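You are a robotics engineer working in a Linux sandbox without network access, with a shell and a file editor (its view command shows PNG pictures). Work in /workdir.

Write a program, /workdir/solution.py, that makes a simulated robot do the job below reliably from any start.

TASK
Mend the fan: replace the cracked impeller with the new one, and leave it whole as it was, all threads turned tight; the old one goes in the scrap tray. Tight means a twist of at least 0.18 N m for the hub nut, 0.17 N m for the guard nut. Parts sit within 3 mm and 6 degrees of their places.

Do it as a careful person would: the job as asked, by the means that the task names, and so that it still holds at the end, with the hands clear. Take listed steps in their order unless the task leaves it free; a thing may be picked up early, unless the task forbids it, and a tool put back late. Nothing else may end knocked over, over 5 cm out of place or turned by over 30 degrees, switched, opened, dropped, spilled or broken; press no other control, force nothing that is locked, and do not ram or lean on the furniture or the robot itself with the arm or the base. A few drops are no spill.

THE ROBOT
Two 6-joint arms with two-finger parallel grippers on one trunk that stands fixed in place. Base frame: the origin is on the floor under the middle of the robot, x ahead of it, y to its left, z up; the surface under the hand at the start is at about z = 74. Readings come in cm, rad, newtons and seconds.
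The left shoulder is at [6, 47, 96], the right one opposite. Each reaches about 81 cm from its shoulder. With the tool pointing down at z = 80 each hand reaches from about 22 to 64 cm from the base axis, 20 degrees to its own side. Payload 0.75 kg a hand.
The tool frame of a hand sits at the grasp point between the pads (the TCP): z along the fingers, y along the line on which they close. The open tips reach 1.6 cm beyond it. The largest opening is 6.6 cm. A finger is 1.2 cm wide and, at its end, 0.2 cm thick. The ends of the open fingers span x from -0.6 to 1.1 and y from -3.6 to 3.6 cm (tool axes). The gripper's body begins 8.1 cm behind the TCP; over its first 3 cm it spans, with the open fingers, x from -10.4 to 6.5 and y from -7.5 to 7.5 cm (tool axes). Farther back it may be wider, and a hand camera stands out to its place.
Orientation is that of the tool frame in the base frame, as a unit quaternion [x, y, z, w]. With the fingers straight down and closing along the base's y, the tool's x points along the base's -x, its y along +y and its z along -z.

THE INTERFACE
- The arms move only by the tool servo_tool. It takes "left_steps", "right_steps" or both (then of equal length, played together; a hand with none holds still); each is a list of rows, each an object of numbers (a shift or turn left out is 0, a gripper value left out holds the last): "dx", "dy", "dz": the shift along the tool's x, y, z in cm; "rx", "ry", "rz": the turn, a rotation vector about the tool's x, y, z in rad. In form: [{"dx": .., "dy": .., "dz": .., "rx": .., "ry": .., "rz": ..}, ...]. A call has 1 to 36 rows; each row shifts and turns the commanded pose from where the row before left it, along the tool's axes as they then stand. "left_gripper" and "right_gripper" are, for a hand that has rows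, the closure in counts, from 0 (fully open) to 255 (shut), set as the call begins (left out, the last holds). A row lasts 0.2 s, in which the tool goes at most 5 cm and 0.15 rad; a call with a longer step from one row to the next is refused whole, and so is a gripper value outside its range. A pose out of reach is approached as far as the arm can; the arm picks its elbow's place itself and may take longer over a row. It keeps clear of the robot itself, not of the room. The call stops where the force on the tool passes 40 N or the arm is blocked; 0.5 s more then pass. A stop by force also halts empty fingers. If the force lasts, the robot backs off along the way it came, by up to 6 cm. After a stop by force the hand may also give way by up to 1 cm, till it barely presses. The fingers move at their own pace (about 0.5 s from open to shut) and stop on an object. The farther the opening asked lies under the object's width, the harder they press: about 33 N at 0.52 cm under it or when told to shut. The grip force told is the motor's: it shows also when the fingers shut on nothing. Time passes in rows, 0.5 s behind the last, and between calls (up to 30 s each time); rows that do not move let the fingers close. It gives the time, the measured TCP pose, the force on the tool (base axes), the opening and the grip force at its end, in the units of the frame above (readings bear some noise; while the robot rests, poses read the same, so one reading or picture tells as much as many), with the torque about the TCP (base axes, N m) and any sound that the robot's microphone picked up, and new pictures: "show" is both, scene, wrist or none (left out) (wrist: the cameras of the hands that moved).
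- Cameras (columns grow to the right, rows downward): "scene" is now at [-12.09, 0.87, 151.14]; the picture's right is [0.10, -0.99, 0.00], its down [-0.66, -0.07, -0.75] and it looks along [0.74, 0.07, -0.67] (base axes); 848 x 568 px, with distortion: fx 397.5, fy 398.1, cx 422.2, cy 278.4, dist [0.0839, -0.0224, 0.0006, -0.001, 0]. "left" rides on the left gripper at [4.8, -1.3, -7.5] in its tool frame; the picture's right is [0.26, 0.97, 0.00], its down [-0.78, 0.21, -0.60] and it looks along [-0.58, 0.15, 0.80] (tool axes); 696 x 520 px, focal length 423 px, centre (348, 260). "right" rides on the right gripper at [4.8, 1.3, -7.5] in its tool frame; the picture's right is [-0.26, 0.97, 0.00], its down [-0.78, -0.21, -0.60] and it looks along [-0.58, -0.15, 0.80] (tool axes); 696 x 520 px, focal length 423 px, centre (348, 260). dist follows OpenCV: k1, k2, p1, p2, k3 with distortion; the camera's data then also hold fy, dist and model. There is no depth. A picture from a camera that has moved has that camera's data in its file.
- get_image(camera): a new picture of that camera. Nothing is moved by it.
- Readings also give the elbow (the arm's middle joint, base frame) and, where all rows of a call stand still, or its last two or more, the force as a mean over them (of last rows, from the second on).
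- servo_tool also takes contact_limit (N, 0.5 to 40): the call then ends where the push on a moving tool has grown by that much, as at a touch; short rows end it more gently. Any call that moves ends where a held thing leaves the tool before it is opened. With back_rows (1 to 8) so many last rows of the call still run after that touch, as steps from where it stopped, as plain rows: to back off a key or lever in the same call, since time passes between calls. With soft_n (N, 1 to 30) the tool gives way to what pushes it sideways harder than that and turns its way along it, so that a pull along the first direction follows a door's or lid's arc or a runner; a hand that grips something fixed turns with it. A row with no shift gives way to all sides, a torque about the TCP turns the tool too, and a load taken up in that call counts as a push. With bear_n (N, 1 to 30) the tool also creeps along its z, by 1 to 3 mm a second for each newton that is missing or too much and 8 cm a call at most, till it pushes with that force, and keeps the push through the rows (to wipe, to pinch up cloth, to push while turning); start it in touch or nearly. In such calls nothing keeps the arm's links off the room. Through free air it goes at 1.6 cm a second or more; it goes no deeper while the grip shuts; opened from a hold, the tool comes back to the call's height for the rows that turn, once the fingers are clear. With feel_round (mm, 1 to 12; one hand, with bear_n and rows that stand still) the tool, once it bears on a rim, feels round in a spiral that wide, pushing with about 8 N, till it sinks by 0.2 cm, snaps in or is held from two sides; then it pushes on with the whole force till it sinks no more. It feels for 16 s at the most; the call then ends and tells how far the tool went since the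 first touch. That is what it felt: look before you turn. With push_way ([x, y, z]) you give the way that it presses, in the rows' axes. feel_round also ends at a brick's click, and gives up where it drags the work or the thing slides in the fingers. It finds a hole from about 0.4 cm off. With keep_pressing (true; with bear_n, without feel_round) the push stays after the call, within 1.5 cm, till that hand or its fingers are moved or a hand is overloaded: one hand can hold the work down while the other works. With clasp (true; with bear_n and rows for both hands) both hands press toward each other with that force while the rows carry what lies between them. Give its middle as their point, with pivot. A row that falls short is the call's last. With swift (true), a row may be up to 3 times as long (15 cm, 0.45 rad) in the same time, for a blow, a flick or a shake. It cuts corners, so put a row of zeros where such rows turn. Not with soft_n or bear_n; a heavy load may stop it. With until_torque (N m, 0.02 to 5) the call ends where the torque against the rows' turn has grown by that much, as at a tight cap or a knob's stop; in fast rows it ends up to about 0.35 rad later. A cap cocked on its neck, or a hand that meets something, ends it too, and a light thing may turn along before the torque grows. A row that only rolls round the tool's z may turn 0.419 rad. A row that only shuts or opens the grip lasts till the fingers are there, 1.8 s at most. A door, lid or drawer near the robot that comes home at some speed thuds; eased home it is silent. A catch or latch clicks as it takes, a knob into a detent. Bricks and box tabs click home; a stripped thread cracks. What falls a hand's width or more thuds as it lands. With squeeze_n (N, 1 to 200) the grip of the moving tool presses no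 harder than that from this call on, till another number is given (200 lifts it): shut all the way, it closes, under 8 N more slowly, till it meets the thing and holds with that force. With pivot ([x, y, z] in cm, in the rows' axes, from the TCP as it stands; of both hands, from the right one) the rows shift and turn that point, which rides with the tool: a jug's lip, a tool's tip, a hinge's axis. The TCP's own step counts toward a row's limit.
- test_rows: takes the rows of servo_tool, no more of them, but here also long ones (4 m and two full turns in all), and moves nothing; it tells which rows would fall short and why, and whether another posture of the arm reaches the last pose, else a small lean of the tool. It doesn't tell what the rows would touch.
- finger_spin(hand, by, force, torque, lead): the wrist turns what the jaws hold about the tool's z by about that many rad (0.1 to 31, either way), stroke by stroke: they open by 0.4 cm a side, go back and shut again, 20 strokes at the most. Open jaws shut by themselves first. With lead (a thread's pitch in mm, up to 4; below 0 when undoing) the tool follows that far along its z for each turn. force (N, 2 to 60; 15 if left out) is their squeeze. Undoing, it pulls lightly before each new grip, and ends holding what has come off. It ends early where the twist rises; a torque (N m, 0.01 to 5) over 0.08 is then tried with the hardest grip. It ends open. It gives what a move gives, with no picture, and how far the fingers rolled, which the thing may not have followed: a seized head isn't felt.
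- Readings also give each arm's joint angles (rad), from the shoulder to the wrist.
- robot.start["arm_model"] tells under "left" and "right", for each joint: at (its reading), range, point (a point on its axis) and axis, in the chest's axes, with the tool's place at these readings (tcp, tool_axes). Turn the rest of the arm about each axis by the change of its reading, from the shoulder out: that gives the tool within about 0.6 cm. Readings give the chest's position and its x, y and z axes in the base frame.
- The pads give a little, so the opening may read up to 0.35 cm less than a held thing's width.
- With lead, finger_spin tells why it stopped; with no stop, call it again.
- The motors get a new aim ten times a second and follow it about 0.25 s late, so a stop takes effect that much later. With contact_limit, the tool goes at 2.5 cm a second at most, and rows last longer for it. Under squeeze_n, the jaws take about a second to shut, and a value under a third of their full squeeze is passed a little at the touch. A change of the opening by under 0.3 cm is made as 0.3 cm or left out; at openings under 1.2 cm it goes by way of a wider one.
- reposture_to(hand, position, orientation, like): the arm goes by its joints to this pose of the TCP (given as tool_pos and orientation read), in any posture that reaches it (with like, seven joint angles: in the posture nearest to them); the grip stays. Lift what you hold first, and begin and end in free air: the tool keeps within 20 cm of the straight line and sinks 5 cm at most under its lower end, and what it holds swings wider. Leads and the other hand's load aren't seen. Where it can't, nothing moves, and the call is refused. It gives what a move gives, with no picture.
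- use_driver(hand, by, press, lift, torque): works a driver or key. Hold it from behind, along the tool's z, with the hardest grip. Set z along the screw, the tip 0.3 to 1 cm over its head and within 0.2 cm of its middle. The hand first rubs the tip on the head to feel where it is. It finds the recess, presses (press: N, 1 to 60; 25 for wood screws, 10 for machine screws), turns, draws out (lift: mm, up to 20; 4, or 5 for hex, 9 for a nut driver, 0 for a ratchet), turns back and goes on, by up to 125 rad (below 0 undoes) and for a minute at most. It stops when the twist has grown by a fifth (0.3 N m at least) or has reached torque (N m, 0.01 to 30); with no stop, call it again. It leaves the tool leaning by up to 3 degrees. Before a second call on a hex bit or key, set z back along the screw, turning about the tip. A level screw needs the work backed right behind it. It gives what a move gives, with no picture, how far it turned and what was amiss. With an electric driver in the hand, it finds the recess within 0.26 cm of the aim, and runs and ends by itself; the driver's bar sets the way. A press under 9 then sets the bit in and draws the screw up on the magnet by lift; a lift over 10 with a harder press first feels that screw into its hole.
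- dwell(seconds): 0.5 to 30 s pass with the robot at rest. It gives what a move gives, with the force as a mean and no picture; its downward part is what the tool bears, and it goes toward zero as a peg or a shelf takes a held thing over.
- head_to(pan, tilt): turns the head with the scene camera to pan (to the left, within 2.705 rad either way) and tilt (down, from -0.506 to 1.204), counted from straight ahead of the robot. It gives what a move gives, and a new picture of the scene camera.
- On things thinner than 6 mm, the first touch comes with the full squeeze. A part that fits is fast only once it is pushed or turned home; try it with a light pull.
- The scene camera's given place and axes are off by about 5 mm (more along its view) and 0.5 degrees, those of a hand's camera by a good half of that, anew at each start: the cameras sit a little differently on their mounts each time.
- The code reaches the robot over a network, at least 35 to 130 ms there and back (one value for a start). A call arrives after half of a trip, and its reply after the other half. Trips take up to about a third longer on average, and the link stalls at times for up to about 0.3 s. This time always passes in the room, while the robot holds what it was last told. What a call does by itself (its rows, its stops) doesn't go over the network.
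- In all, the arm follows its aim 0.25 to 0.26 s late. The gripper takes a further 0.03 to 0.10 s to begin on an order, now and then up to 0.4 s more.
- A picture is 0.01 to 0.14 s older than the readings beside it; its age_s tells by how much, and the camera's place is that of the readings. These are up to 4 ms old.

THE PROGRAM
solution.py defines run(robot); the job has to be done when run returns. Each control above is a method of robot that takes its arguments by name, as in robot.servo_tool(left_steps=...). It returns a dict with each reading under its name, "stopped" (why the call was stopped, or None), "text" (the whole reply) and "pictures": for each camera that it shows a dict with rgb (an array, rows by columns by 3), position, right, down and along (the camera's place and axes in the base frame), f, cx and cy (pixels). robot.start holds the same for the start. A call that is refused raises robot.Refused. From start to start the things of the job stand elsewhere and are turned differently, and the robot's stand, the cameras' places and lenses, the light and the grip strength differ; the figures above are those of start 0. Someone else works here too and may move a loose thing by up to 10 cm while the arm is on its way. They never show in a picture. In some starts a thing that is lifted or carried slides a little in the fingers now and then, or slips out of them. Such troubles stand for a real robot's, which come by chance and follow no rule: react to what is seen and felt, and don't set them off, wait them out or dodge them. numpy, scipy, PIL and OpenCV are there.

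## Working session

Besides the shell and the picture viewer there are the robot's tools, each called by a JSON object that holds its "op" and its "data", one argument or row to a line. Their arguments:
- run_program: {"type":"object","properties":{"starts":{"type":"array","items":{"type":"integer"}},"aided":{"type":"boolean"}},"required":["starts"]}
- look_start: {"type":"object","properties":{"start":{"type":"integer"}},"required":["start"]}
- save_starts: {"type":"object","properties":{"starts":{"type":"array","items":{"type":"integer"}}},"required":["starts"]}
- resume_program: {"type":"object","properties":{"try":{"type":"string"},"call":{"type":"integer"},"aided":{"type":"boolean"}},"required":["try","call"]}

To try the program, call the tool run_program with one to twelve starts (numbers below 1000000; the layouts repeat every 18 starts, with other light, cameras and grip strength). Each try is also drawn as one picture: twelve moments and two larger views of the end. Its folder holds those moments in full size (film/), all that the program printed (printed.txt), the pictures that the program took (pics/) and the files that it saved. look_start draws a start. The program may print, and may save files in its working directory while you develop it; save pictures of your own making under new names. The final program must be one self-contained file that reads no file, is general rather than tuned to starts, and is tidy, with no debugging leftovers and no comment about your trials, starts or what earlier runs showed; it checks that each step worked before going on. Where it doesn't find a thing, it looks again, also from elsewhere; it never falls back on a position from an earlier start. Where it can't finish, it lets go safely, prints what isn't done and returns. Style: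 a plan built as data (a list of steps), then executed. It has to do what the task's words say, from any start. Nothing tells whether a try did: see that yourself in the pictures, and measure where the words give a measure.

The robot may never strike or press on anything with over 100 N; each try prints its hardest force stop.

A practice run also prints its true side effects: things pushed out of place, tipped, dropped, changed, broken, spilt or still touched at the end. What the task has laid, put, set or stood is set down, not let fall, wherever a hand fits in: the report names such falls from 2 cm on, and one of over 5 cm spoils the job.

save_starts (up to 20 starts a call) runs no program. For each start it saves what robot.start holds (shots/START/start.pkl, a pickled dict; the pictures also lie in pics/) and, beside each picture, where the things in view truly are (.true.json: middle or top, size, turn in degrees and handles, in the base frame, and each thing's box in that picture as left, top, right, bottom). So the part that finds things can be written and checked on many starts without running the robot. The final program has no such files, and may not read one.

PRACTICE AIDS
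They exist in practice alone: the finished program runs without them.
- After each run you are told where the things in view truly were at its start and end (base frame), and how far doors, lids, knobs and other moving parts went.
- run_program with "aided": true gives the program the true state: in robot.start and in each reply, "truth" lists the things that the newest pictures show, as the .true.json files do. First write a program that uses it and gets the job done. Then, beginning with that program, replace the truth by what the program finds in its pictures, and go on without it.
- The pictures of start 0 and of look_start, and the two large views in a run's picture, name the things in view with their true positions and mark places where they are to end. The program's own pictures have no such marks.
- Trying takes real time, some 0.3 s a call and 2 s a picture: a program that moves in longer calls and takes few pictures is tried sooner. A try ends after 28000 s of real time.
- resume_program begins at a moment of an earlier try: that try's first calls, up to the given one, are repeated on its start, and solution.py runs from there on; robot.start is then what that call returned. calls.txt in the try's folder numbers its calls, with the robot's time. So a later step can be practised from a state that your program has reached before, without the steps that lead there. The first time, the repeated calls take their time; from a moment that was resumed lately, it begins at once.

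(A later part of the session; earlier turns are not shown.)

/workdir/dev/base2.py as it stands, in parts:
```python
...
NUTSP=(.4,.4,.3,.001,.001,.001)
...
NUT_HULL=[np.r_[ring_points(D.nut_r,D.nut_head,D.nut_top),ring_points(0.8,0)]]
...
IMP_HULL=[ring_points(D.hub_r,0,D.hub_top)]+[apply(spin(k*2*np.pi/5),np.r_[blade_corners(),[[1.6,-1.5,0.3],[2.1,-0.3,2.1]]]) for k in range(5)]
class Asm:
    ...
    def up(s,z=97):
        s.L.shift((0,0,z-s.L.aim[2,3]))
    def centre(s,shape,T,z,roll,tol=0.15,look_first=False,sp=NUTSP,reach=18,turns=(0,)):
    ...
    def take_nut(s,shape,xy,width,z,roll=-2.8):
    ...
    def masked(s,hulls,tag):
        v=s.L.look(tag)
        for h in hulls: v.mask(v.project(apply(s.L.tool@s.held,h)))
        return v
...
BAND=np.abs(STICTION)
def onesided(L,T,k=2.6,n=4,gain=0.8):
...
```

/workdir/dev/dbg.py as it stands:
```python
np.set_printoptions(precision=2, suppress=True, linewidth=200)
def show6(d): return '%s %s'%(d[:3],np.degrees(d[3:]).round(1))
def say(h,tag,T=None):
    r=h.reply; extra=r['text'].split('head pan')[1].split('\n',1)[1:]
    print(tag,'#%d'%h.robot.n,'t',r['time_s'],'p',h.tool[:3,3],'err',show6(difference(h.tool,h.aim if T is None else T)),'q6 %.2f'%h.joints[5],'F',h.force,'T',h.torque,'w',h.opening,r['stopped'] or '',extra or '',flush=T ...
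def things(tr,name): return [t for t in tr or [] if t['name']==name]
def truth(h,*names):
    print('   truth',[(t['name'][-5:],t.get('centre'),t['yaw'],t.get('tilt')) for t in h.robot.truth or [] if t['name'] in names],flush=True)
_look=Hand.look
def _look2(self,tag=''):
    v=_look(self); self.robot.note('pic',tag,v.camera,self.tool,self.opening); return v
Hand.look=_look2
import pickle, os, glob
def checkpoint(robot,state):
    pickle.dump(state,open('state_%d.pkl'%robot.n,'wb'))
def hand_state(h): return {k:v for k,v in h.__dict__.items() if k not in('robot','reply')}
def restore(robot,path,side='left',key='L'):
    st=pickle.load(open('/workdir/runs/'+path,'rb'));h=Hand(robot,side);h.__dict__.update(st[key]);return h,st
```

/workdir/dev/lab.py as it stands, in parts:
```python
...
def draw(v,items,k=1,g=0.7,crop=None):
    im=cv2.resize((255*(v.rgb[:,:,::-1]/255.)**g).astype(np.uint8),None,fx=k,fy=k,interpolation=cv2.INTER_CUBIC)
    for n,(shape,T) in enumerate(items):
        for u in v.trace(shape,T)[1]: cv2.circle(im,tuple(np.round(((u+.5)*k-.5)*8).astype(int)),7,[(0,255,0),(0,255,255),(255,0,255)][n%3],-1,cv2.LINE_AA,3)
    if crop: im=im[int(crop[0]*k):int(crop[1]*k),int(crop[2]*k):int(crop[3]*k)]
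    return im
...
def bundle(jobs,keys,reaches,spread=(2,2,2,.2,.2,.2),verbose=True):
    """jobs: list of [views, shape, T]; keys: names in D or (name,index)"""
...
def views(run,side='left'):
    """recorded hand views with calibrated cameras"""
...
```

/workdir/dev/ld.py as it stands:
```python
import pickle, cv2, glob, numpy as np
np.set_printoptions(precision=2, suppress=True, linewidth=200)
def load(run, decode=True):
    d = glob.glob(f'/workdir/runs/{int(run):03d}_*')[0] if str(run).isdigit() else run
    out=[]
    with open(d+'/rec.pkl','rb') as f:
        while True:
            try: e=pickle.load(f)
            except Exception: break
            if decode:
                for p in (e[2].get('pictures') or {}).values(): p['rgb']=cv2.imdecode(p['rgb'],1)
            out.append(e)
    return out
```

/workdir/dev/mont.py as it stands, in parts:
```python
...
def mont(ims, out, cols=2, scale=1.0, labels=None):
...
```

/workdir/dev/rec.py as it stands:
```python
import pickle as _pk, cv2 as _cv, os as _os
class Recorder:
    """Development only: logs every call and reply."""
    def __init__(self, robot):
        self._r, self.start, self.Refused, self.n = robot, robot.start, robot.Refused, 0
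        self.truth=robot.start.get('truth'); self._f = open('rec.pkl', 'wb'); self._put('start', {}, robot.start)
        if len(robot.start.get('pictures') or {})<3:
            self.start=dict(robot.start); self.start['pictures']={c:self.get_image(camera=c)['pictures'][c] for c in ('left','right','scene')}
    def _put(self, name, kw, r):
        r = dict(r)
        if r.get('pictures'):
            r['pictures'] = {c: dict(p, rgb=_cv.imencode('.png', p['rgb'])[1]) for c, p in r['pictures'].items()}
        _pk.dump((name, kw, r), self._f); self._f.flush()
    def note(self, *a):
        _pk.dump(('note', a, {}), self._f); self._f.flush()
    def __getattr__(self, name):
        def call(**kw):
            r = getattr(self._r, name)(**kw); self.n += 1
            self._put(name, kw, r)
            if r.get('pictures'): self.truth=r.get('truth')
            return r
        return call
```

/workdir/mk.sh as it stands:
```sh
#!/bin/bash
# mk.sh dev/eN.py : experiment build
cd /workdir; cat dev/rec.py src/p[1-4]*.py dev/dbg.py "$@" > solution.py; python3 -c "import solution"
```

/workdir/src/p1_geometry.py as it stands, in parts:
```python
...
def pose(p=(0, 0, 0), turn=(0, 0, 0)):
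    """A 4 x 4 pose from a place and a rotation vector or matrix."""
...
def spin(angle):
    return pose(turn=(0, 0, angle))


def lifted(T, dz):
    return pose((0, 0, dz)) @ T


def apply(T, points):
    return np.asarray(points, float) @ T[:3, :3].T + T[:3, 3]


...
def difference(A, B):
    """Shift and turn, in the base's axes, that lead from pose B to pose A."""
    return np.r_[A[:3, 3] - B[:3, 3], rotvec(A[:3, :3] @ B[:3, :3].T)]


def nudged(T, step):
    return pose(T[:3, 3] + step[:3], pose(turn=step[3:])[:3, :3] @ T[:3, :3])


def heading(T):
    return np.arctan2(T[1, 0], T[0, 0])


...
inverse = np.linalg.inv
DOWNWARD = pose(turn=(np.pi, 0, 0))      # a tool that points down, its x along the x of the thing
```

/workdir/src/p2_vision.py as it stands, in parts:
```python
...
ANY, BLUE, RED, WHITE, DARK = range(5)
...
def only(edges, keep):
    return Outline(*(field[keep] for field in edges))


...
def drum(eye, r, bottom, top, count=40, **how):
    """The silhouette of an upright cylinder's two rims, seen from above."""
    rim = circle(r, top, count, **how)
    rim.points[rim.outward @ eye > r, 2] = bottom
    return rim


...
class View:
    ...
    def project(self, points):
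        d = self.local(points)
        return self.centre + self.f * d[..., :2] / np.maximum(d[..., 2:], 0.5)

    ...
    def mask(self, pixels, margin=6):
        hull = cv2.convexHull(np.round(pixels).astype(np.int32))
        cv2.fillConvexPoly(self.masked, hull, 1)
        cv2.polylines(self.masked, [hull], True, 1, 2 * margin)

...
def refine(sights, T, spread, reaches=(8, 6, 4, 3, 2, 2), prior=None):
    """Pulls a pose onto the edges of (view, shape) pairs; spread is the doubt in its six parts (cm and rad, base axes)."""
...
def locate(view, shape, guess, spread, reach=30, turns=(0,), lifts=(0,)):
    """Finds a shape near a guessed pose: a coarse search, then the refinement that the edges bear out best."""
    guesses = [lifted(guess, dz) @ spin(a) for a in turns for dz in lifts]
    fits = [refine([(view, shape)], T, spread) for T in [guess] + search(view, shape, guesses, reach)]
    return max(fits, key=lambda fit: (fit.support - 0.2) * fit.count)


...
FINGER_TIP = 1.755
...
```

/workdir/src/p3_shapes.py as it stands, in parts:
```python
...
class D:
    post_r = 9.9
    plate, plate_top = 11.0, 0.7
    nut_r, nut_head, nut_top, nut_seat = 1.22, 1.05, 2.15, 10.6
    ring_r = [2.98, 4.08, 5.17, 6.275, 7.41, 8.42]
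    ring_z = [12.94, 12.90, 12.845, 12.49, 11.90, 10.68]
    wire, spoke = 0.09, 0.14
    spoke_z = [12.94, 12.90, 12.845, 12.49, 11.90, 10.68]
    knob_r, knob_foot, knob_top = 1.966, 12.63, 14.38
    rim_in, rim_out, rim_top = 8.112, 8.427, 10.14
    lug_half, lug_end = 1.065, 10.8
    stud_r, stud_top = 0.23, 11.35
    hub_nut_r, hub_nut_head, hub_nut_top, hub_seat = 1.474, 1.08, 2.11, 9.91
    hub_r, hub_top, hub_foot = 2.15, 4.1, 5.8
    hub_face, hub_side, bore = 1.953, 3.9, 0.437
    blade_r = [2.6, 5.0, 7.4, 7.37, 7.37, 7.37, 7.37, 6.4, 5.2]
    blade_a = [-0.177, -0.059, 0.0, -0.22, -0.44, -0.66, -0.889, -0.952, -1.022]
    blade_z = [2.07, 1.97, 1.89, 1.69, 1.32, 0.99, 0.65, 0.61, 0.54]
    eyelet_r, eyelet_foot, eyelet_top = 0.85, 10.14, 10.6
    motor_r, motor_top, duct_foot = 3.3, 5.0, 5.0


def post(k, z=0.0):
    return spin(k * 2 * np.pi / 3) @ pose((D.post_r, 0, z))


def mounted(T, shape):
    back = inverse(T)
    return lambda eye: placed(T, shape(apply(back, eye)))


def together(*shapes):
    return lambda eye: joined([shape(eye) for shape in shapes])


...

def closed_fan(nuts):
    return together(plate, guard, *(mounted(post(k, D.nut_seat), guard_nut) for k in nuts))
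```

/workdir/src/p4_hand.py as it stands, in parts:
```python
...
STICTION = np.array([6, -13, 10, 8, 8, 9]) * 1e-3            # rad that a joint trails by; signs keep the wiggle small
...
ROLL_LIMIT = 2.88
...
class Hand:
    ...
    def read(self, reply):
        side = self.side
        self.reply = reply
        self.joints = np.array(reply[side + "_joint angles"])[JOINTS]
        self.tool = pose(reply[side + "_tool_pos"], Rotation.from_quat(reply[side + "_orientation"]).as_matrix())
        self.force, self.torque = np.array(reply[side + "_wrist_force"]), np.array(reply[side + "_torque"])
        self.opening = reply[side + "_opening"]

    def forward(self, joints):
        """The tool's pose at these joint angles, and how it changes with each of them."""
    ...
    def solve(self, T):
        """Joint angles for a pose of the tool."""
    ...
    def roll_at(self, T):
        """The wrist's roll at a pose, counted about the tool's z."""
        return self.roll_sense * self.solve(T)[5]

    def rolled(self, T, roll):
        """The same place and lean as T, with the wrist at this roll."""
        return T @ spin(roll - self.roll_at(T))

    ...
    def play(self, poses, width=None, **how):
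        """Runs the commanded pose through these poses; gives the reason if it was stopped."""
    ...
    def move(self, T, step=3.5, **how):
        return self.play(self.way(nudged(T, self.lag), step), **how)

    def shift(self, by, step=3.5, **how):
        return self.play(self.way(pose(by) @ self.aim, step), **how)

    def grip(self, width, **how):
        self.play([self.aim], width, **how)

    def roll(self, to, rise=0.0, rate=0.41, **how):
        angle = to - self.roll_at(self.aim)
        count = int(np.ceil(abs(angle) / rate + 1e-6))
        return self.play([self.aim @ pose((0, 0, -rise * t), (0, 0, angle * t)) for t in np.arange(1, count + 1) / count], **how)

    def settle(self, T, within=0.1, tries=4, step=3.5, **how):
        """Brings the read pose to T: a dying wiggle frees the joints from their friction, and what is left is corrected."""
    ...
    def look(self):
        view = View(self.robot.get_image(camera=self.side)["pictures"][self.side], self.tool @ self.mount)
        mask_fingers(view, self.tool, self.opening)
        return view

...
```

```bash
cd /workdir
grep -n "" runs/033_start10/calls.txt | sed -n 845,856p; ls runs/033_start10
cat >> dev/base2.py <<'E'
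def carrying(L,part,held,roll):
    """tool pose that puts the held round part at part, wrist at roll"""
    T=part@inverse(held)
    return part@spin(L.roll_at(T)-roll)@inverse(held)
def tap(L,T,press,k=2.6,n=4):
    slope=L.forward(L.solve(T))[1]
    down=np.linalg.solve(slope,np.r_[0,0,-1,0,0,0])
    sense=np.where(np.abs(down)>0.001,np.sign(down),1)
    back=-slope@(sense*BAND)*k
    goal=nudged(T,L.lag);hover=lifted(goal,0.3)
    L.play([lifted(L.aim,1.5)]+[nudged(hover,back)]*2+[nudged(hover,back*(1-t)) for t in np.arange(1,n+1)/n]+[lifted(goal,z) for z in np.linspace(0.1,-press,3)])
    miss=difference(T,L.tool);L.lag[:2]+=0.5*miss[:2];L.lag[5]+=0.5*miss[5]
    return -miss
def hunt(L,T,sigma=0.1,hole=0.05,count=25,press=0.45):
    first=tap(L,pose((0.3,0,0))@T,press+0.15);top=first[2];print('top',first[:3],'%.1f'%L.force[2])
    T=lifted(T,top)
    g=np.stack(np.meshgrid(*[np.arange(-.3,.301,.01)]*2),-1);chance=np.exp(-(g**2).sum(2)/2/sigma**2)
    for i in range(count):
        aim=g.reshape(-1,2)[ndimage.gaussian_filter(chance,4).argmax()]
        d=tap(L,pose(np.r_[aim,0])@T,press);at=aim+d[:2];print('  tap',aim,at,'%.2f %.1f'%(d[2],L.force[2]),flush=True)
        if d[2]<-0.12: return at
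        chance*=1-0.9/(1+(np.linalg.norm(g-at,axis=2)/hole)**6)
E
cat > dev/e28.py <<'E'
def run(robot):
    s=Asm(robot);L=s.L;k=1
    s.take_nut(guard_nut,(50.4,47.7),3.2,1.25)
    L.move(L.rolled(s.fan@post(k,22)@DOWNWARD,-ROLL_LIMIT))
    def rel(): return (inverse(s.fan@post(k))@L.tool@s.held)[:3,3]
    def goal(z): return carrying(L,s.fan@post(k,z),s.held,-ROLL_LIMIT)
    for z in (3,0.6,0.5):
        onesided(L,goal(D.stud_top+z));onesided(L,goal(D.stud_top+z))
        f=locate(s.masked(NUT_HULL,'over'),frame,s.fan,(.5,.5,.5,.02,.02,.03),18);s.fan=f.pose
    print('tool x',L.tool[:3,0])
    for i in range(3): at=hunt(L,goal(D.stud_top-0.05));print('hole',at,rel())
    if at is None: return
    L.look('in');checkpoint(s.robot,dict(L=hand_state(L),fan=s.fan,held=s.held))
    nut=L.tool@s.held
    for n in range(14):
        if n>=4:
            o=[];r0=L.roll_at(L.tool)
            for i in range(14):
                L.play([L.aim@spin(0.41)]);o.append('%.0f:%.0f'%(np.degrees(L.roll_at(L.tool)-r0),100*L.torque[2]))
                if abs(L.torque[2])>0.2: break
            print(' '.join(o))
        else: L.roll(ROLL_LIMIT,-0.09*(n>0))
        tq=L.torque[2];print(n,'stroke',rel(),L.force,'%.2f'%tq)
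        if n==0:
            a=L.aim
            for i in range(7):
                L.shift((0,0,0.3));print('  pull',rel(),L.force)
                if L.force[2]<-6: break
            else: return
            L.shift((0,0,-0.3*i))
        L.grip(3.2);L.roll(-ROLL_LIMIT)
        nut=s.centre(guard_nut,nut,1.3,-ROLL_LIMIT,0.2,True)
        v=L.look('both');nut=refine([(v,guard_nut)],nut,NUTSP).pose;v.mask(v.project(apply(nut,NUT_HULL[0])));s.fan=refine([(v,frame)],s.fan,(.5,.5,.5,.02,.02,.03)).pose
        print('  nut',(inverse(s.fan@post(k))@nut)[:3,3],[(t['centre'],t['yaw'],t['tilt']) for t in things(L.robot.truth,'guard nut') if t['centre'][2]>80])
        if abs(tq)>0.2: break
        L.grip(0)
    L.shift((0,0,4))
    checkpoint(s.robot,dict(L=hand_state(L),fan=s.fan))
E
./mk.sh dev/base2.py dev/e28.py
```

```text
845:845 1206.1 s servo_tool
846:846 1206.2 s get_image
847:847 1208.3 s servo_tool
848:848 1210.1 s servo_tool
849:849 1212.1 s servo_tool
850:850 1214.0 s servo_tool
851:851 1214.8 s servo_tool
852:852 1215.6 s servo_tool
853:853 1216.4 s servo_tool
854:854 1217.2 s servo_tool
855:855 1218.0 s servo_tool
856:856 1218.8 s servo_tool
calls.txt
film
film.png
pics
printed.txt
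rec.pkl
solution.py
state_26.pkl
```

{"op": "resume_program", "data": {
  "try": "023_start10",
  "call": 820,
  "aided": true
}}

```text
start 10: the program ran to its end; ended at 1295 s after 62 calls; force stops 1, the hardest at 40 N; side effects: fan nut2 is still touched; picture: runs/034_start10/film.png
truly, at the start (base frame, cm): fan frame middle [44.7, 23.4, 79.7], turned -74.0 degrees; new impeller middle [67.6, 50.6, 76.0], turned -39.0 degrees; fan guard middle [45.7, 23.7, 86.3], turned -74.0 degrees; hub nut middle [44.7, 23.4, 85.0], turned -74.0 degrees; guard nut middle [54.2, 26.1, 85.7], turned -74.0 degrees; guard nut middle [37.6, 30.3, 85.7], turned -74.0 degrees; guard nut middle [42.3, 13.8, 85.7], turned -74.0 degrees; cracked impeller middle [44.7, 23.4, 81.8], turned -74.0 degrees; fan scrap top [43.4, -19.7, 74.4], turned -112.0 degrees; scrap tray middle [43.4, -19.7, 75.7], turned -112.0 degrees
truly, at the end (base frame, cm): fan frame middle [46.0, 25.2, 79.7], turned -79.0 degrees; new impeller middle [67.6, 50.6, 76.0], turned -39.0 degrees; fan guard middle [33.8, 52.8, 76.0], turned -38.0 degrees; guard nut middle [45.2, 52.0, 75.1], turned -169.0 degrees; guard nut middle [39.5, 32.3, 86.6], turned -169.0 degrees; cracked impeller middle [31.4, 3.0, 76.0], turned -93.0 degrees; fan scrap top [43.4, -19.7, 74.4], turned -112.0 degrees; scrap tray middle [43.4, -19.7, 75.7], turned -112.0 degrees
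found 0.9999999999861111 [50.18 47.8  73.86]
held 0.9583333333133681 [-0.08  0.09  3.02] [-0.11  0.02  3.05] 2.31
tool x [ 0.77 -0.64 -0.02]
top [-0.03 -0.06 -0.08] 15.4
  tap [0. 0.] [-0.04  0.05] -0.20 8.3
hole [-0.04  0.05] [ 0.05  0.02 11.02]
top [ 0.01 -0.   -0.1 ] 12.3
  tap [0. 0.] [ 0.01 -0.09] 0.01 14.3
  tap [0.   0.02] [-0.01  0.11] 0.01 13.7
  tap [0.01 0.01] [ 0.29 -0.09] 0.38 12.7
  tap [0.01 0.01] [-0.06  0.11] 0.45 -0.7
  tap [0.01 0.  ] [ 0.44 -0.4 ] -0.32 5.3
hole [ 0.44 -0.4 ] [-0.68 -0.09 10.9 ]
top [ 0.24 -0.18 -0.46] 7.0
  tap [0. 0.] [ 0.21 -0.23] 0.07 10.7
  tap [0. 0.] [ 0.11 -0.  ] 0.14 11.4
  tap [-0.02  0.  ] [0.07 0.05] 0.16 11.6
  tap [-0.03 -0.01] [-0.11 -0.05] 0.18 14.5
  tap [-0.02 -0.01] [-0.04  0.02] 0.18 14.4
  tap [ 0.01 -0.06] [-0.05 -0.03] 0.17 16.0
  tap [ 0.03 -0.07] [-0.03 -0.02] 0.18 15.1
  tap [ 0.04 -0.08] [ 0.01 -0.07] 0.19 15.7
  tap [-0.02  0.1 ] [-0.04  0.11] 0.20 16.5
  tap [ 0.08 -0.09] [ 0.16 -0.12] 0.10 11.0
  tap [0.04 0.11] [0.02 0.18] 0.22 16.1
  tap [ 0.07 -0.08] [ 0.05 -0.05] 0.15 7.0
  tap [-0.13  0.05] [-0.18  0.06] 0.17 15.0
  tap [0.04 0.09] [0.01 0.09] 0.18 14.7
  tap [-0.03 -0.14] [-0.01 -0.08] 0.15 14.0
  tap [-0.11  0.06] [-0.18  0.1 ] 0.19 12.6
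  tap [0.12 0.1 ] [0.19 0.07] 0.11 7.2
  tap [ 0.04 -0.15] [ 0.01 -0.16] 0.17 12.1
  tap [-0.11  0.05] [-0.17  0.05] 0.17 11.5
  tap [0.1  0.12] [0.06 0.19] 0.21 13.3
  tap [-0.1   0.06] [-0.16  0.04] 0.18 11.0
  tap [-0.09 -0.14] [-0.11 -0.11] 0.17 10.7
  tap [0.1  0.11] [0.09 0.18] 0.20 13.2
  tap [ 0.09 -0.1 ] [ 0.19 -0.11] 0.11 7.2
  tap [ 0.09 -0.11] [ 0.12 -0.16] 0.09 7.5
hole None [-0.3  -0.   10.94]
```

```bash
cd /workdir
python3 - <<'E'
s=open('dev/base2.py').read()
s=s[:s.index('def tap(')]+'''
def tap(L,T,press,k=2.6,n=4):
    slope=L.forward(L.solve(T))[1]
    down=np.linalg.solve(slope,np.r_[0,0,-1,0,0,0])
    sense=np.where(np.abs(down)>0.001,np.sign(down),1)
    back=-slope@(sense*BAND)*k
    goal=nudged(T,L.lag);hover=lifted(goal,0.4)
    L.play([lifted(L.aim,1.5)]+[nudged(hover,back)]*2+[nudged(hover,back*(1-t)) for t in (.3,.6,.85,1)]+[lifted(goal,z) for z in np.linspace(0.22,-press,5)])
    miss=difference(T,L.tool);L.lag[:2]+=0.5*miss[:2];L.lag[5]+=0.5*miss[5]
    return -miss
def lower(L,force=3,step=0.1,count=15):
    f0=L.force[2]
    for i in range(count):
        L.shift((0,0,-step))
        if L.force[2]-f0>force: return True
def hunt(L,T,sigma=0.1,hole=0.05,count=15,press=0.25,aside=0.3):
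    onesided(L,pose((aside,0,0.45))@T);onesided(L,pose((aside,0,0.35))@T);lower(L)
    first=difference(L.tool,T);top=first[2];print('top',first[:3],'%.1f'%L.force[2])
    T=lifted(T,top)
    g=np.stack(np.meshgrid(*[np.arange(-.3,.301,.01)]*2),-1);chance=np.exp(-(g**2).sum(2)/2/sigma**2)
    for i in range(count):
        aim=g.reshape(-1,2)[ndimage.gaussian_filter(chance,4).argmax()]
        d=tap(L,pose(np.r_[aim,0])@T,press);at=aim+d[:2];print('  tap',aim,at,'%.2f %.1f'%(d[2],L.force[2]),end=' ')
        if L.force[2]<3.5: lower(L,3,0.1,3);d[2]=difference(L.tool,T)[2];print('%.2f %.1f'%(d[2],L.force[2]),end=' ')
        print(flush=True)
        if d[2]<-0.12: return at
        chance*=1-0.9/(1+(np.linalg.norm(g-at,axis=2)/hole)**6)
'''
open('dev/base2.py','w').write(s)
s=open('dev/e28.py').read()
s=s.replace("for i in range(3): at=hunt","for i in range(2): at=hunt")
open('dev/e28.py','w').write(s)
E
./mk.sh dev/base2.py dev/e28.py
```

```text
(no output)
```

{"op": "resume_program", "data": {
  "try": "023_start10",
  "call": 820,
  "aided": true
}}

```text
start 10: the program ran to its end; ended at 1272 s after 58 calls; force stops 0; side effects: fan nut2 is still touched; picture: runs/035_start10/film.png
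truly, at the start (base frame, cm): fan frame middle [44.7, 23.4, 79.7], turned -74.0 degrees; new impeller middle [67.6, 50.6, 76.0], turned -39.0 degrees; fan guard middle [45.7, 23.7, 86.3], turned -74.0 degrees; hub nut middle [44.7, 23.4, 85.0], turned -74.0 degrees; guard nut middle [54.2, 26.1, 85.7], turned -74.0 degrees; guard nut middle [37.6, 30.3, 85.7], turned -74.0 degrees; guard nut middle [42.3, 13.8, 85.7], turned -74.0 degrees; cracked impeller middle [44.7, 23.4, 81.8], turned -74.0 degrees; fan scrap top [43.4, -19.7, 74.4], turned -112.0 degrees; scrap tray middle [43.4, -19.7, 75.7], turned -112.0 degrees
truly, at the end (base frame, cm): fan frame middle [46.3, 25.1, 79.7], turned -80.0 degrees; new impeller middle [67.6, 50.6, 76.0], turned -39.0 degrees; fan guard middle [33.8, 52.8, 76.0], turned -38.0 degrees; guard nut middle [45.2, 52.0, 75.1], turned -169.0 degrees; guard nut middle [39.8, 32.1, 86.5], turned -171.0 degrees; cracked impeller middle [31.4, 3.0, 76.0], turned -93.0 degrees; fan scrap top [43.4, -19.7, 74.4], turned -112.0 degrees; scrap tray middle [43.4, -19.7, 75.7], turned -112.0 degrees
found 0.9999999999861111 [50.17 47.82 73.86]
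held 0.9199999999816001 [-0.17  0.03  2.95] [-0.14  0.02  2.96] 2.34
tool x [ 0.76 -0.65 -0.02]
top [ 0.23 -0.02 -0.06] 7.5
  tap [0. 0.] [-0.05  0.  ] -0.23 3.5 
hole [-0.05  0.  ] [ 0.03  0.04 11.01]
top [ 0.32 -0.04 -0.06] 6.1
  tap [0. 0.] [ 0.04 -0.08] -0.00 9.7 
  tap [-0.01  0.02] [-0.04  0.03] -0.01 8.4 
  tap [0.05 0.03] [0.11 0.05] 0.03 9.4 
  tap [-0.05 -0.05] [-0.01 -0.02] 0.02 10.6 
  tap [0.02 0.09] [-0.04  0.17] -0.01 9.0 
  tap [0.03 0.07] [0.09 0.08] 0.01 12.4 
  tap [-0.09 -0.06] [-0.07 -0.1 ] -0.01 11.8 
  tap [ 0.09 -0.02] [0.08 0.05] 0.01 11.7 
  tap [-0.12  0.01] [-0.08  0.  ] 0.02 12.1 
  tap [ 0.1  -0.04] [ 0.08 -0.01] 0.02 10.1 
  tap [-0.01  0.1 ] [0.07 0.08] 0.01 12.0 
  tap [-0.04  0.1 ] [-0.    0.19] -0.00 11.4 
  tap [-0.09  0.09] [-0.1   0.12] -0.00 10.0 
  tap [ 0.12 -0.08] [ 0.11 -0.06] -0.01 12.0 
  tap [ 0.01 -0.14] [ 0.01 -0.09] 0.01 12.7 
hole None [-0.08  0.05 11.25]
```

```bash
cd /workdir; sed -i 's/for i in range(2): at=hunt/for i in range(1): at=hunt/' dev/e28.py; ./mk.sh dev/base2.py dev/e28.py
```

```text
(no output)
```

{"op": "resume_program", "data": {
  "try": "023_start10",
  "call": 820,
  "aided": true
}}

```text
start 10: the program ran to its end; ended at 1309 s after 117 calls; force stops 0; side effects: none; picture: runs/036_start10/film.png
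truly, at the start (base frame, cm): fan frame middle [44.7, 23.4, 79.7], turned -74.0 degrees; new impeller middle [67.6, 50.6, 76.0], turned -39.0 degrees; fan guard middle [45.7, 23.7, 86.3], turned -74.0 degrees; hub nut middle [44.7, 23.4, 85.0], turned -74.0 degrees; guard nut middle [54.2, 26.1, 85.7], turned -74.0 degrees; guard nut middle [37.6, 30.3, 85.7], turned -74.0 degrees; guard nut middle [42.3, 13.8, 85.7], turned -74.0 degrees; cracked impeller middle [44.7, 23.4, 81.8], turned -74.0 degrees; fan scrap top [43.4, -19.7, 74.4], turned -112.0 degrees; scrap tray middle [43.4, -19.7, 75.7], turned -112.0 degrees
truly, at the end (base frame, cm): fan frame middle [46.1, 24.9, 79.7], turned -78.0 degrees; new impeller middle [67.6, 50.6, 76.0], turned -39.0 degrees; fan guard middle [33.8, 52.8, 76.0], turned -38.0 degrees; guard nut middle [45.2, 52.0, 75.1], turned -169.0 degrees; guard nut middle [39.4, 32.2, 85.7], turned -168.0 degrees; cracked impeller middle [31.4, 3.0, 76.0], turned -93.0 degrees; fan scrap top [43.4, -19.7, 74.4], turned -112.0 degrees; scrap tray middle [43.4, -19.7, 75.7], turned -112.0 degrees
found 0.9999999999861111 [50.19 47.82 73.87]
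held 0.9599999999808001 [0.05 0.03 3.07] [-0.07  0.02  3.07] 2.31
tool x [ 0.77 -0.64 -0.02]
top [ 0.23 -0.01 -0.06] 6.0
  tap [0. 0.] [-0.07  0.07] -0.22 3.9 
hole [-0.07  0.07] [ 0.1   0.01 11.02]
0 stroke [ 0.06  0.07 10.93] [0.3 1.8 2.5] 0.05
  pull [ 0.07  0.07 10.93] [ 1.7 -0.5  1.1]
  pull [ 0.08  0.08 10.94] [ 4.1 -1.6 -3.5]
  pull [ 0.17  0.25 10.96] [ 2.8 -1.7 -8.7]
  nut [ 0.06 -0.01 11.  ] [([39.5, 32.2, 86.2], -141.0, 0)]
1 stroke [ 0.04  0.11 10.91] [-0.8  0.5  0. ] 0.10
  nut [ 0.07 -0.01 10.88] [([39.5, 32.2, 86.1], -110.0, 0)]
2 stroke [-0.03  0.01 10.77] [0.3 1.1 3.2] 0.03
  nut [ 0.07 -0.01 10.79] [([39.5, 32.2, 86.0], -79.0, 0)]
3 stroke [ 0.08  0.1  10.62] [-1.9  1.2  3.9] 0.07
  nut [ 0.07 -0.01 10.7 ] [([39.5, 32.2, 85.9], -48.0, 0)]
22:2 46:6 70:2 93:6 117:7 140:7 164:6 187:3 210:6 234:3 258:4 281:4 305:3 328:9
4 stroke [-0.02  0.07 10.5 ] [ 0.7  0.3 -0.4] 0.09
  nut [ 0.05 -0.02 10.64] [([39.5, 32.2, 85.8], -16.0, 0)]
23:6 46:7 70:8 93:5 117:7 140:7 163:10 186:5 211:7 234:4 257:4 281:-1 304:7 328:4
5 stroke [ 0.03  0.06 10.43] [-1.1  1.6 -0.4] 0.04
  nut [ 0.03 -0.01 10.57] [([39.4, 32.2, 85.7], 17.0, 0)]
22:4 45:4 69:7 92:3 116:4 140:0 163:11 186:28
6 stroke [-0.25 -0.03 10.42] [ 2.2 -2.3 -1.4] 0.28
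  nut [ 0.07 -0.01 10.48] [([39.4, 32.2, 85.7], -168.0, 0)]
```

```bash
cd /workdir
cat > dev/e29.py <<'E'
IMPSP=(.6,.6,.6,.04,.04,.1)
def run(robot):
    s=Asm(robot);L=s.L;s.up()
    imp=pose((67.6,50.6,74),(0,0,1.21))
    def grasp(z,lean=0.2):
        a=np.arctan2(*(imp[:2,3]-L.shoulder)[::-1])+0.3
        return imp@spin(a-heading(imp))@pose((0,0,z+0.0))@DOWNWARD@pose(turn=(0,lean,0))@pose((0,0,-FINGER_TIP))
    print(grasp(3),L.roll_at(grasp(3)))
    L.move(grasp(10),width=5.6);L.grip(5.6)
    f=locate(L.look('new'),impeller,imp,(1,1,1,.06,.06,.1),45,np.arange(0,1.25,.1));imp=f.pose;print(f.support,imp[:3,3])
    for z in (5.2,2.9):
        L.settle(grasp(z),0.15,3);f=locate(L.look('new'),impeller,imp,IMPSP,18);print(f.support,show6(difference(f.pose,imp)));imp=f.pose
    L.grip(0);held=inverse(L.tool)@imp;L.shift((0,0,3),1)
    f=refine([(L.look('held'),impeller)],L.tool@held,IMPSP);s.held=inverse(L.tool)@f.pose;print('held',f.support,show6(difference(s.held,held)),L.opening)
    L.shift((-8,0,10));s.up(99)
    def goal(z):
        P=s.fan@pose((0,0,z))
        for i in range(3):
            a=L.roll_at(P@inverse(s.held))-2.7;P=P@spin(a)
        return P@inverse(s.held)
    def rel(): return show6(difference(inverse(s.fan)@L.tool@s.held,np.eye(4)))
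    L.move(goal(17))
    for z in (17,13,12,12):
        onesided(L,goal(z));onesided(L,goal(z))
        f=locate(s.masked(IMP_HULL,'over'),frame,s.fan,(.5,.5,.5,.02,.02,.03),18);print('over %.2f'%f.support,f.count,show6(difference(f.pose@pose((0,0,11)),s.fan@pose((0,0,11)))));s.fan=f.pose
    checkpoint(s.robot,dict(L=hand_state(L),fan=s.fan,held=s.held))
    for t in range(6):
        z=(inverse(s.fan)@L.tool@s.held)[2,3]
        for i in range(40):
            L.shift((0,0,-0.2));print(rel(),L.force)
            if L.force[2]>5: break
        z=(inverse(s.fan)@L.tool@s.held)[2,3]
        L.look('stuck')
        if z<6.3: break
        slope=L.forward(L.joints)[1];g=L.aim
        L.play([nudged(g,slope@STICTION*1.3*(1-0.08*i)*(-1)**i) for i in range(10)]+[g]);print('wiggle',rel(),L.force)
    L.grip(5.6);L.shift((0,0,4));L.look('set');truth(L,'new impeller','fan frame')
    checkpoint(s.robot,dict(L=hand_state(L),fan=s.fan))
E
./mk.sh dev/base2.py dev/e29.py
```

```text
(no output)
```

{"op": "resume_program", "data": {
  "try": "023_start10",
  "call": 820,
  "aided": true
}}

```text
start 10: the program ran to its end; ended at 1239 s after 66 calls; force stops 0; side effects: none; picture: runs/037_start10/film.png
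truly, at the start (base frame, cm): fan frame middle [44.7, 23.4, 79.7], turned -74.0 degrees; new impeller middle [67.6, 50.6, 76.0], turned -39.0 degrees; fan guard middle [45.7, 23.7, 86.3], turned -74.0 degrees; hub nut middle [44.7, 23.4, 85.0], turned -74.0 degrees; guard nut middle [54.2, 26.1, 85.7], turned -74.0 degrees; guard nut middle [37.6, 30.3, 85.7], turned -74.0 degrees; guard nut middle [42.3, 13.8, 85.7], turned -74.0 degrees; cracked impeller middle [44.7, 23.4, 81.8], turned -74.0 degrees; fan scrap top [43.4, -19.7, 74.4], turned -112.0 degrees; scrap tray middle [43.4, -19.7, 75.7], turned -112.0 degrees
truly, at the end (base frame, cm): fan frame middle [46.3, 24.8, 79.7], turned -78.0 degrees; new impeller middle [46.2, 24.8, 81.8], turned -72.0 degrees; fan guard middle [33.8, 52.8, 76.0], turned -38.0 degrees; guard nut middle [45.2, 52.0, 75.1], turned -169.0 degrees; guard nut middle [55.4, 43.7, 75.1], turned -166.0 degrees; guard nut middle [50.4, 47.7, 75.1], turned -150.0 degrees; cracked impeller middle [31.4, 3.0, 76.0], turned -93.0 degrees; fan scrap top [43.4, -19.7, 74.4], turned -112.0 degrees; scrap tray middle [43.4, -19.7, 75.7], turned -112.0 degrees; leaflet middle [82.4, 5.2, 87.3], turned -82.0 degrees
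[[ 0.92  0.35  0.19 67.27]
 [ 0.34 -0.94  0.07 50.48]
 [ 0.2   0.   -0.98 78.72]
 [ 0.    0.    0.    1.  ]] 2.794389272211685
0.9494147465006413 [67.48 50.82 74.21]
0.9576687818601824 [ 0.09 -0.14 -0.09] [-0.1  0.  -0.2]
0.9280880247194412 [ 0.04 -0.05 -0.06] [-0.  -0.   0.1]
held 0.9038646911556069 [ 0.   -0.07 -0.  ] [-0.1 -0.   0. ] 4.29
over 0.68 27 [ 0.02  0.1  -0.32] [ 0.3  0.2 -0.2]
over 0.93 26 [-0.07 -0.14  0.09] [0.5 0.1 0.2]
over 0.94 31 [ 0.04 -0.03 -0.  ] [ 0.2  0.1 -0.1]
over 0.90 31 [0.02 0.03 0.06] [ 0.  -0.1 -0.1]
[-0.13 -0.04 11.83] [ 0.   0.3 29.9] [ 0.2 -0.7  1.4]
[-0.14 -0.08 11.57] [-0.   0.2 29.9] [0.5 0.4 0.9]
[-0.13 -0.07 11.4 ] [ 0.   0.3 29.9] [ 0.2 -0.5 -0.3]
[-0.11 -0.11 11.17] [ 0.   0.3 29.9] [ 0.6 -1.3  1. ]
[-0.15 -0.08 10.97] [ 0.   0.3 29.9] [ 0.6 -0.3 -0.6]
[-0.13 -0.09 10.78] [ 0.1  0.2 29.9] [ 0.6 -1.3  0.3]
[-0.12 -0.07 10.61] [ 0.1  0.1 30. ] [0.  0.1 0.6]
[-0.1  -0.1  10.38] [ 0.1  0.1 30. ] [0.1 0.5 0.3]
[-0.11 -0.1  10.1 ] [ 0.1  0.1 30. ] [ 0.8 -0.4  1.2]
[-0.12 -0.12 10.  ] [ 0.1  0.1 30. ] [0.7 0.4 0.9]
[-0.14 -0.09  9.71] [ 0.3  0.3 30. ] [ 0.   0.3 -0.6]
[-0.05 -0.14  9.64] [ 0.  0. 30.] [0.5 0.2 0.9]
[ 0.   -0.12  9.49] [ 0.1  0.1 29.8] [0.3 0.9 1.7]
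[-0.02 -0.08  9.25] [ 0.1  0.1 29.8] [0.9 1.8 0.3]
[-0.01 -0.08  8.99] [ 0.1  0.1 30. ] [ 1.9 -0.1  1.2]
[ 0.   -0.07  8.7 ] [ 0.1  0.1 30. ] [0.2 2.2 1.3]
[-0.01 -0.08  8.6 ] [ 0.1  0.2 30.1] [ 0.6 -0.2  0.7]
[ 0.01 -0.11  8.39] [ 0.1  0.2 30.1] [0.4 0.5 0.7]
[ 0.   -0.12  8.17] [ 0.1  0.2 30.1] [0.2 2.  0.8]
[ 0.01 -0.12  7.97] [ 0.1  0.2 30.1] [1.4 0.3 1. ]
[-0.02 -0.11  7.78] [ 0.   0.2 30.2] [0.6 0.9 1.2]
[-0.02 -0.13  7.6 ] [ 0.   0.2 30.2] [1.1 0.9 1.7]
[-0.02 -0.13  7.42] [-0.1  0.1 30.1] [1.  1.3 0.2]
[ 0.   -0.14  7.17] [ 0.   0.1 30.1] [0.4 1.  0.7]
[ 0.02 -0.14  6.98] [ 0.   0.1 30.1] [0.7 0.3 1.3]
[ 0.   -0.13  6.77] [ 0.   0.1 30.1] [0.6 1.3 1.4]
[ 0.02 -0.18  6.54] [ 0.   0.1 30.1] [1.7 0.3 1.5]
[ 0.01 -0.18  6.32] [ 0.   0.1 30.1] [0.8 1.7 0.2]
[ 0.01 -0.19  6.19] [ 0.   0.1 30.1] [0.5 1.7 2.8]
[ 0.02 -0.19  6.18] [ 0.   0.1 30.1] [-2.   2.9  8.6]
   truth [('frame', [46.3, 24.8, 79.7], -78.0, 0), ('eller', [46.2, 24.8, 81.8], -72.0, 0)]
```

```bash
cd /workdir
ls runs/037_start10; tail -2 runs/037_start10/calls.txt; python3 dev/sh.py runs/037_start10 -t over,stuck,set,held -c 0,520,0,696 -s 0.6 -n 4
```

```text
calls.txt
film
film.png
pics
printed.txt
rec.pkl
solution.py
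state_32.pkl
state_66.pkl
885 1238.7 s servo_tool
886 1238.8 s get_image
```

View /workdir/v/a.png

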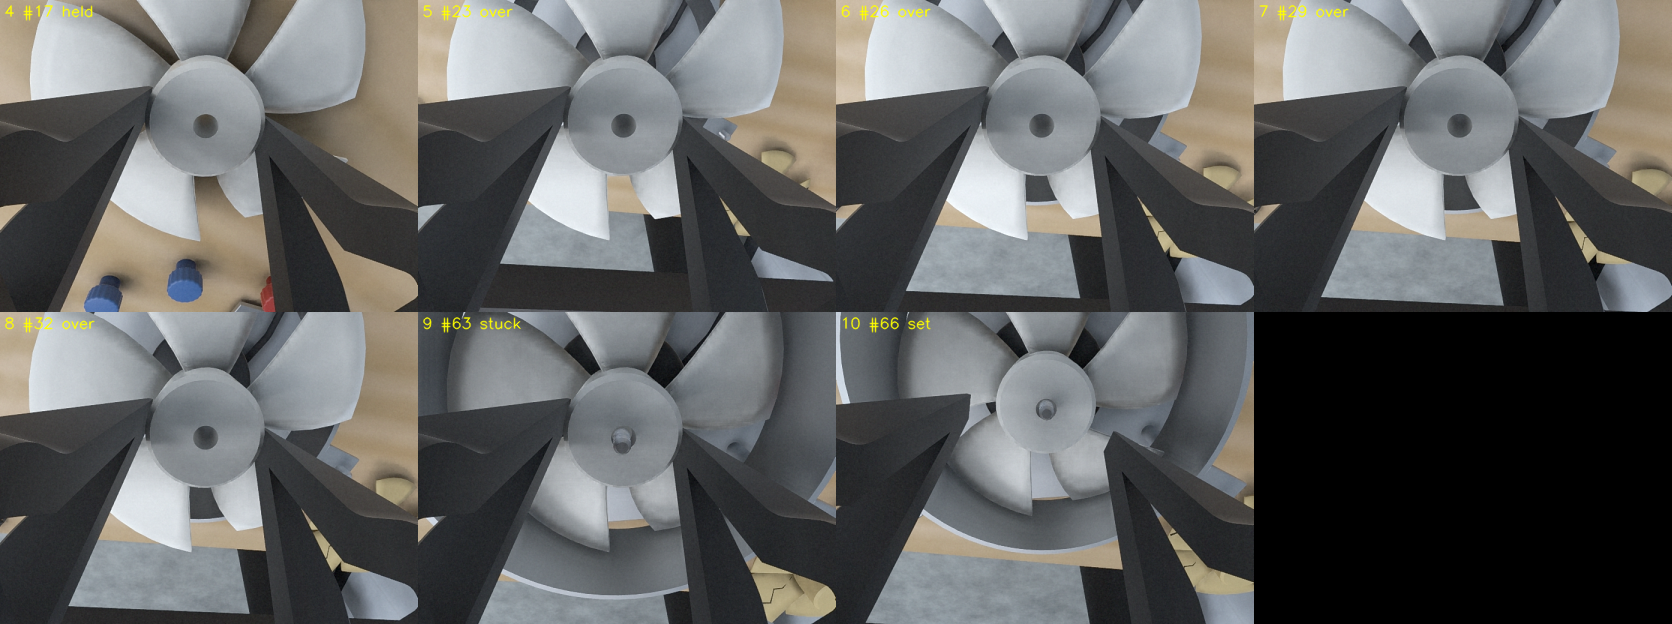

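```bash
cd /workdir; python3 - <<'E'
s=open('src/p3_shapes.py').read()
s=s.replace("eyelet_r, eyelet_foot, eyelet_top = 0.85, 10.14, 10.6","eyelet_r, eyelet_hole, eyelet_top = 0.85, 0.35, 10.6")
s=s.replace('''def closed_fan(nuts):''','''def eyelet(eye):
    rim = drum(eye, D.eyelet_r, D.rim_top, D.eyelet_top, 24, kind=DARK, weight=2.0)
    return only(rim, rim.outward[:, 0] > -0.9)


def loose_guard(eye):
    return together(guard, *(mounted(post(k), eyelet) for k in range(3)))(eye)


def closed_fan(nuts):''')
open('src/p3_shapes.py','w').write(s)
E
cat > dev/m8.py <<'E'
exec(open('/workdir/dev/lab.py').read())
V=views('runs/022_start10')
fan=pose((46.3,24.8,74),(0,0,np.radians(12)))
jobs=[]
SP=(1,1,1,.06,.06,.1)
for v in V:
    if v.tag in('eye','knob'): g=fan;turns=(0,)
    elif v.tag in('held','over','touch') and v.n>275: g=prev.pose if v.n<280 else v.tool@held;turns=(0,)
    elif v.tag=='put' and v.n>275: g=pose((33.9,52.8,74-10.14),(0,0,np.radians(52)));turns=(0,)
    else: continue
    f=locate(v,loose_guard,g,SP,30,turns);prev=f;held=inverse(v.tool)@f.pose
    print(v.n,v.tag,'%.2f'%f.support,f.count,show6(difference(f.pose@pose((0,0,12)),g@pose((0,0,12)))),show6(difference(held@pose((0,0,12)),DOWNWARD)))
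    if f.support>0.5: jobs.append([[v],loose_guard,f.pose])
bundle(jobs,['eyelet_r','eyelet_top','post_r'],(4,3,3,2,2,2))
ims=[]
for vs,sh,T in jobs:
    f=refine([(vs[0],sh)],T,SP,(2,2));print(vs[0].n,'%.2f'%f.support,end='; ');ims.append(draw(vs[0],[(sh,f.pose)],1))
mont(ims[1:12:4]+ims[-6:],'v/a.png',3,0.85,['']*9)
E
python3 dev/m8.py
```

```text
223 eye 0.77 449 [-0.06  0.29 -0.14] [ 1.4  0.4 -1.2] [-9.86  0.08  5.01] [-0.5  0.5  0.5]
227 eye 0.73 142 [-0.02  0.2  -0.16] [ 1.3  1.4 -0.9] [-10.04   0.01   1.83] [-0.1 -1.3  0.2]
231 eye 0.77 62 [ 0.04  0.05 -0.03] [-0.6 -1.9  0.9] [-0.4  -9.87  2.24] [-3.9 -0.6 87.5]
235 eye 0.77 74 [ 0.09  0.32 -0.09] [ 1.  -0.5 -1.3] [ 9.76 -0.05  2.32] [ -1.8  -1.2 179.7]
239 eye 0.74 198 [-0.17  0.07 -0.36] [ 2.  -0.8 -1.4] [-10.08  -0.47   4.98] [ -2.    0.6 120.7]
243 eye 0.73 157 [-0.2  -0.03 -0.3 ] [ 0.9  0.7 -2.2] [-9.95 -0.51  2.31] [  0.5  -1.  121.1]
247 eye 0.76 65 [ 0.19  0.26 -0.65] [ 7.3 -0.5  1.9] [ -0.21 -10.18   2.73] [   4.8   -6.  -153.4]
251 eye 0.86 69 [-0.03 -0.03  0.34] [ 2.5 -1.5 -1.3] [10.06  0.12  2.41] [  1.7   1.2 -60.6]
255 eye 0.75 193 [ 0.37  0.3  -0.02] [ 0.8 -0.1 -0.8] [-9.72 -0.67  4.96] [  -0.4    1.6 -120. ]
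259 eye 0.73 147 [0.37 0.17 0.04] [ 0.4 -0.4 -1.6] [-9.8  -0.35  1.81] [  -0.7    1.5 -119.3]
263 eye 0.66 66 [ 0.26  0.2  -0.02] [ 1.6  2.3 -0.6] [ 0.37 -9.73  2.07] [ -0.5  -1.8 -30.2]
267 eye 0.77 73 [0.35 0.17 0.08] [ 0.9  0.6 -1.5] [9.73 0.28 2.11] [-0.7 -0.9 59.8]
271 knob 0.75 354 [ 0.12  0.25 -0.2 ] [ 0.9 -0.3 -1.1] [-0.13  0.18  9.85] [ -1.2  -0.8 139.6]
274 knob 0.69 313 [ 0.12  0.18 -0.2 ] [ 1.  -0.4 -1.2] [ 0.01 -0.13  5.25] [ -0.   -0.3 139.6]
277 held 0.74 240 [-0.02  0.   -0.06] [0.7 0.7 0.3] [ 0.04 -0.03  3.21] [ -0.6   0.5 139.7]
288 held 0.66 244 [ 0.2  -0.1   0.07] [-0.9 -1.4  0.3] [-0.18 -0.01  3.13] [ -2.5  -0.3 139.3]
292 over 0.75 240 [-0.05 -0.03 -0.01] [ 0.7 -2.  -0.1] [-0.13 -0.03  3.13] [ -5.2  -0.7 139.4]
294 touch 0.70 238 [-0.11 -0.03  0.01] [-0.7  2.1 -0.4] [-0.02 -0.05  3.13] [ -2.4  -0.3 139.9]
297 put 0.63 316 [-0.49 -0.91 -0.27] [-0.8  1.  -1.2] [-0.65  0.07  5.88] [  0.9  -1.1 137.5]
eyelet_r 0.902
eyelet_top 10.579
post_r 9.896
223 0.83; 227 0.79; 231 0.82; 235 0.96; 239 0.83; 243 0.82; 247 0.84; 251 0.82; 255 0.82; 259 0.84; 263 0.88; 267 0.93; 271 0.82; 274 0.76; 277 0.69; 288 0.60; 292 0.73; 294 0.75; 297 0.63; 
```

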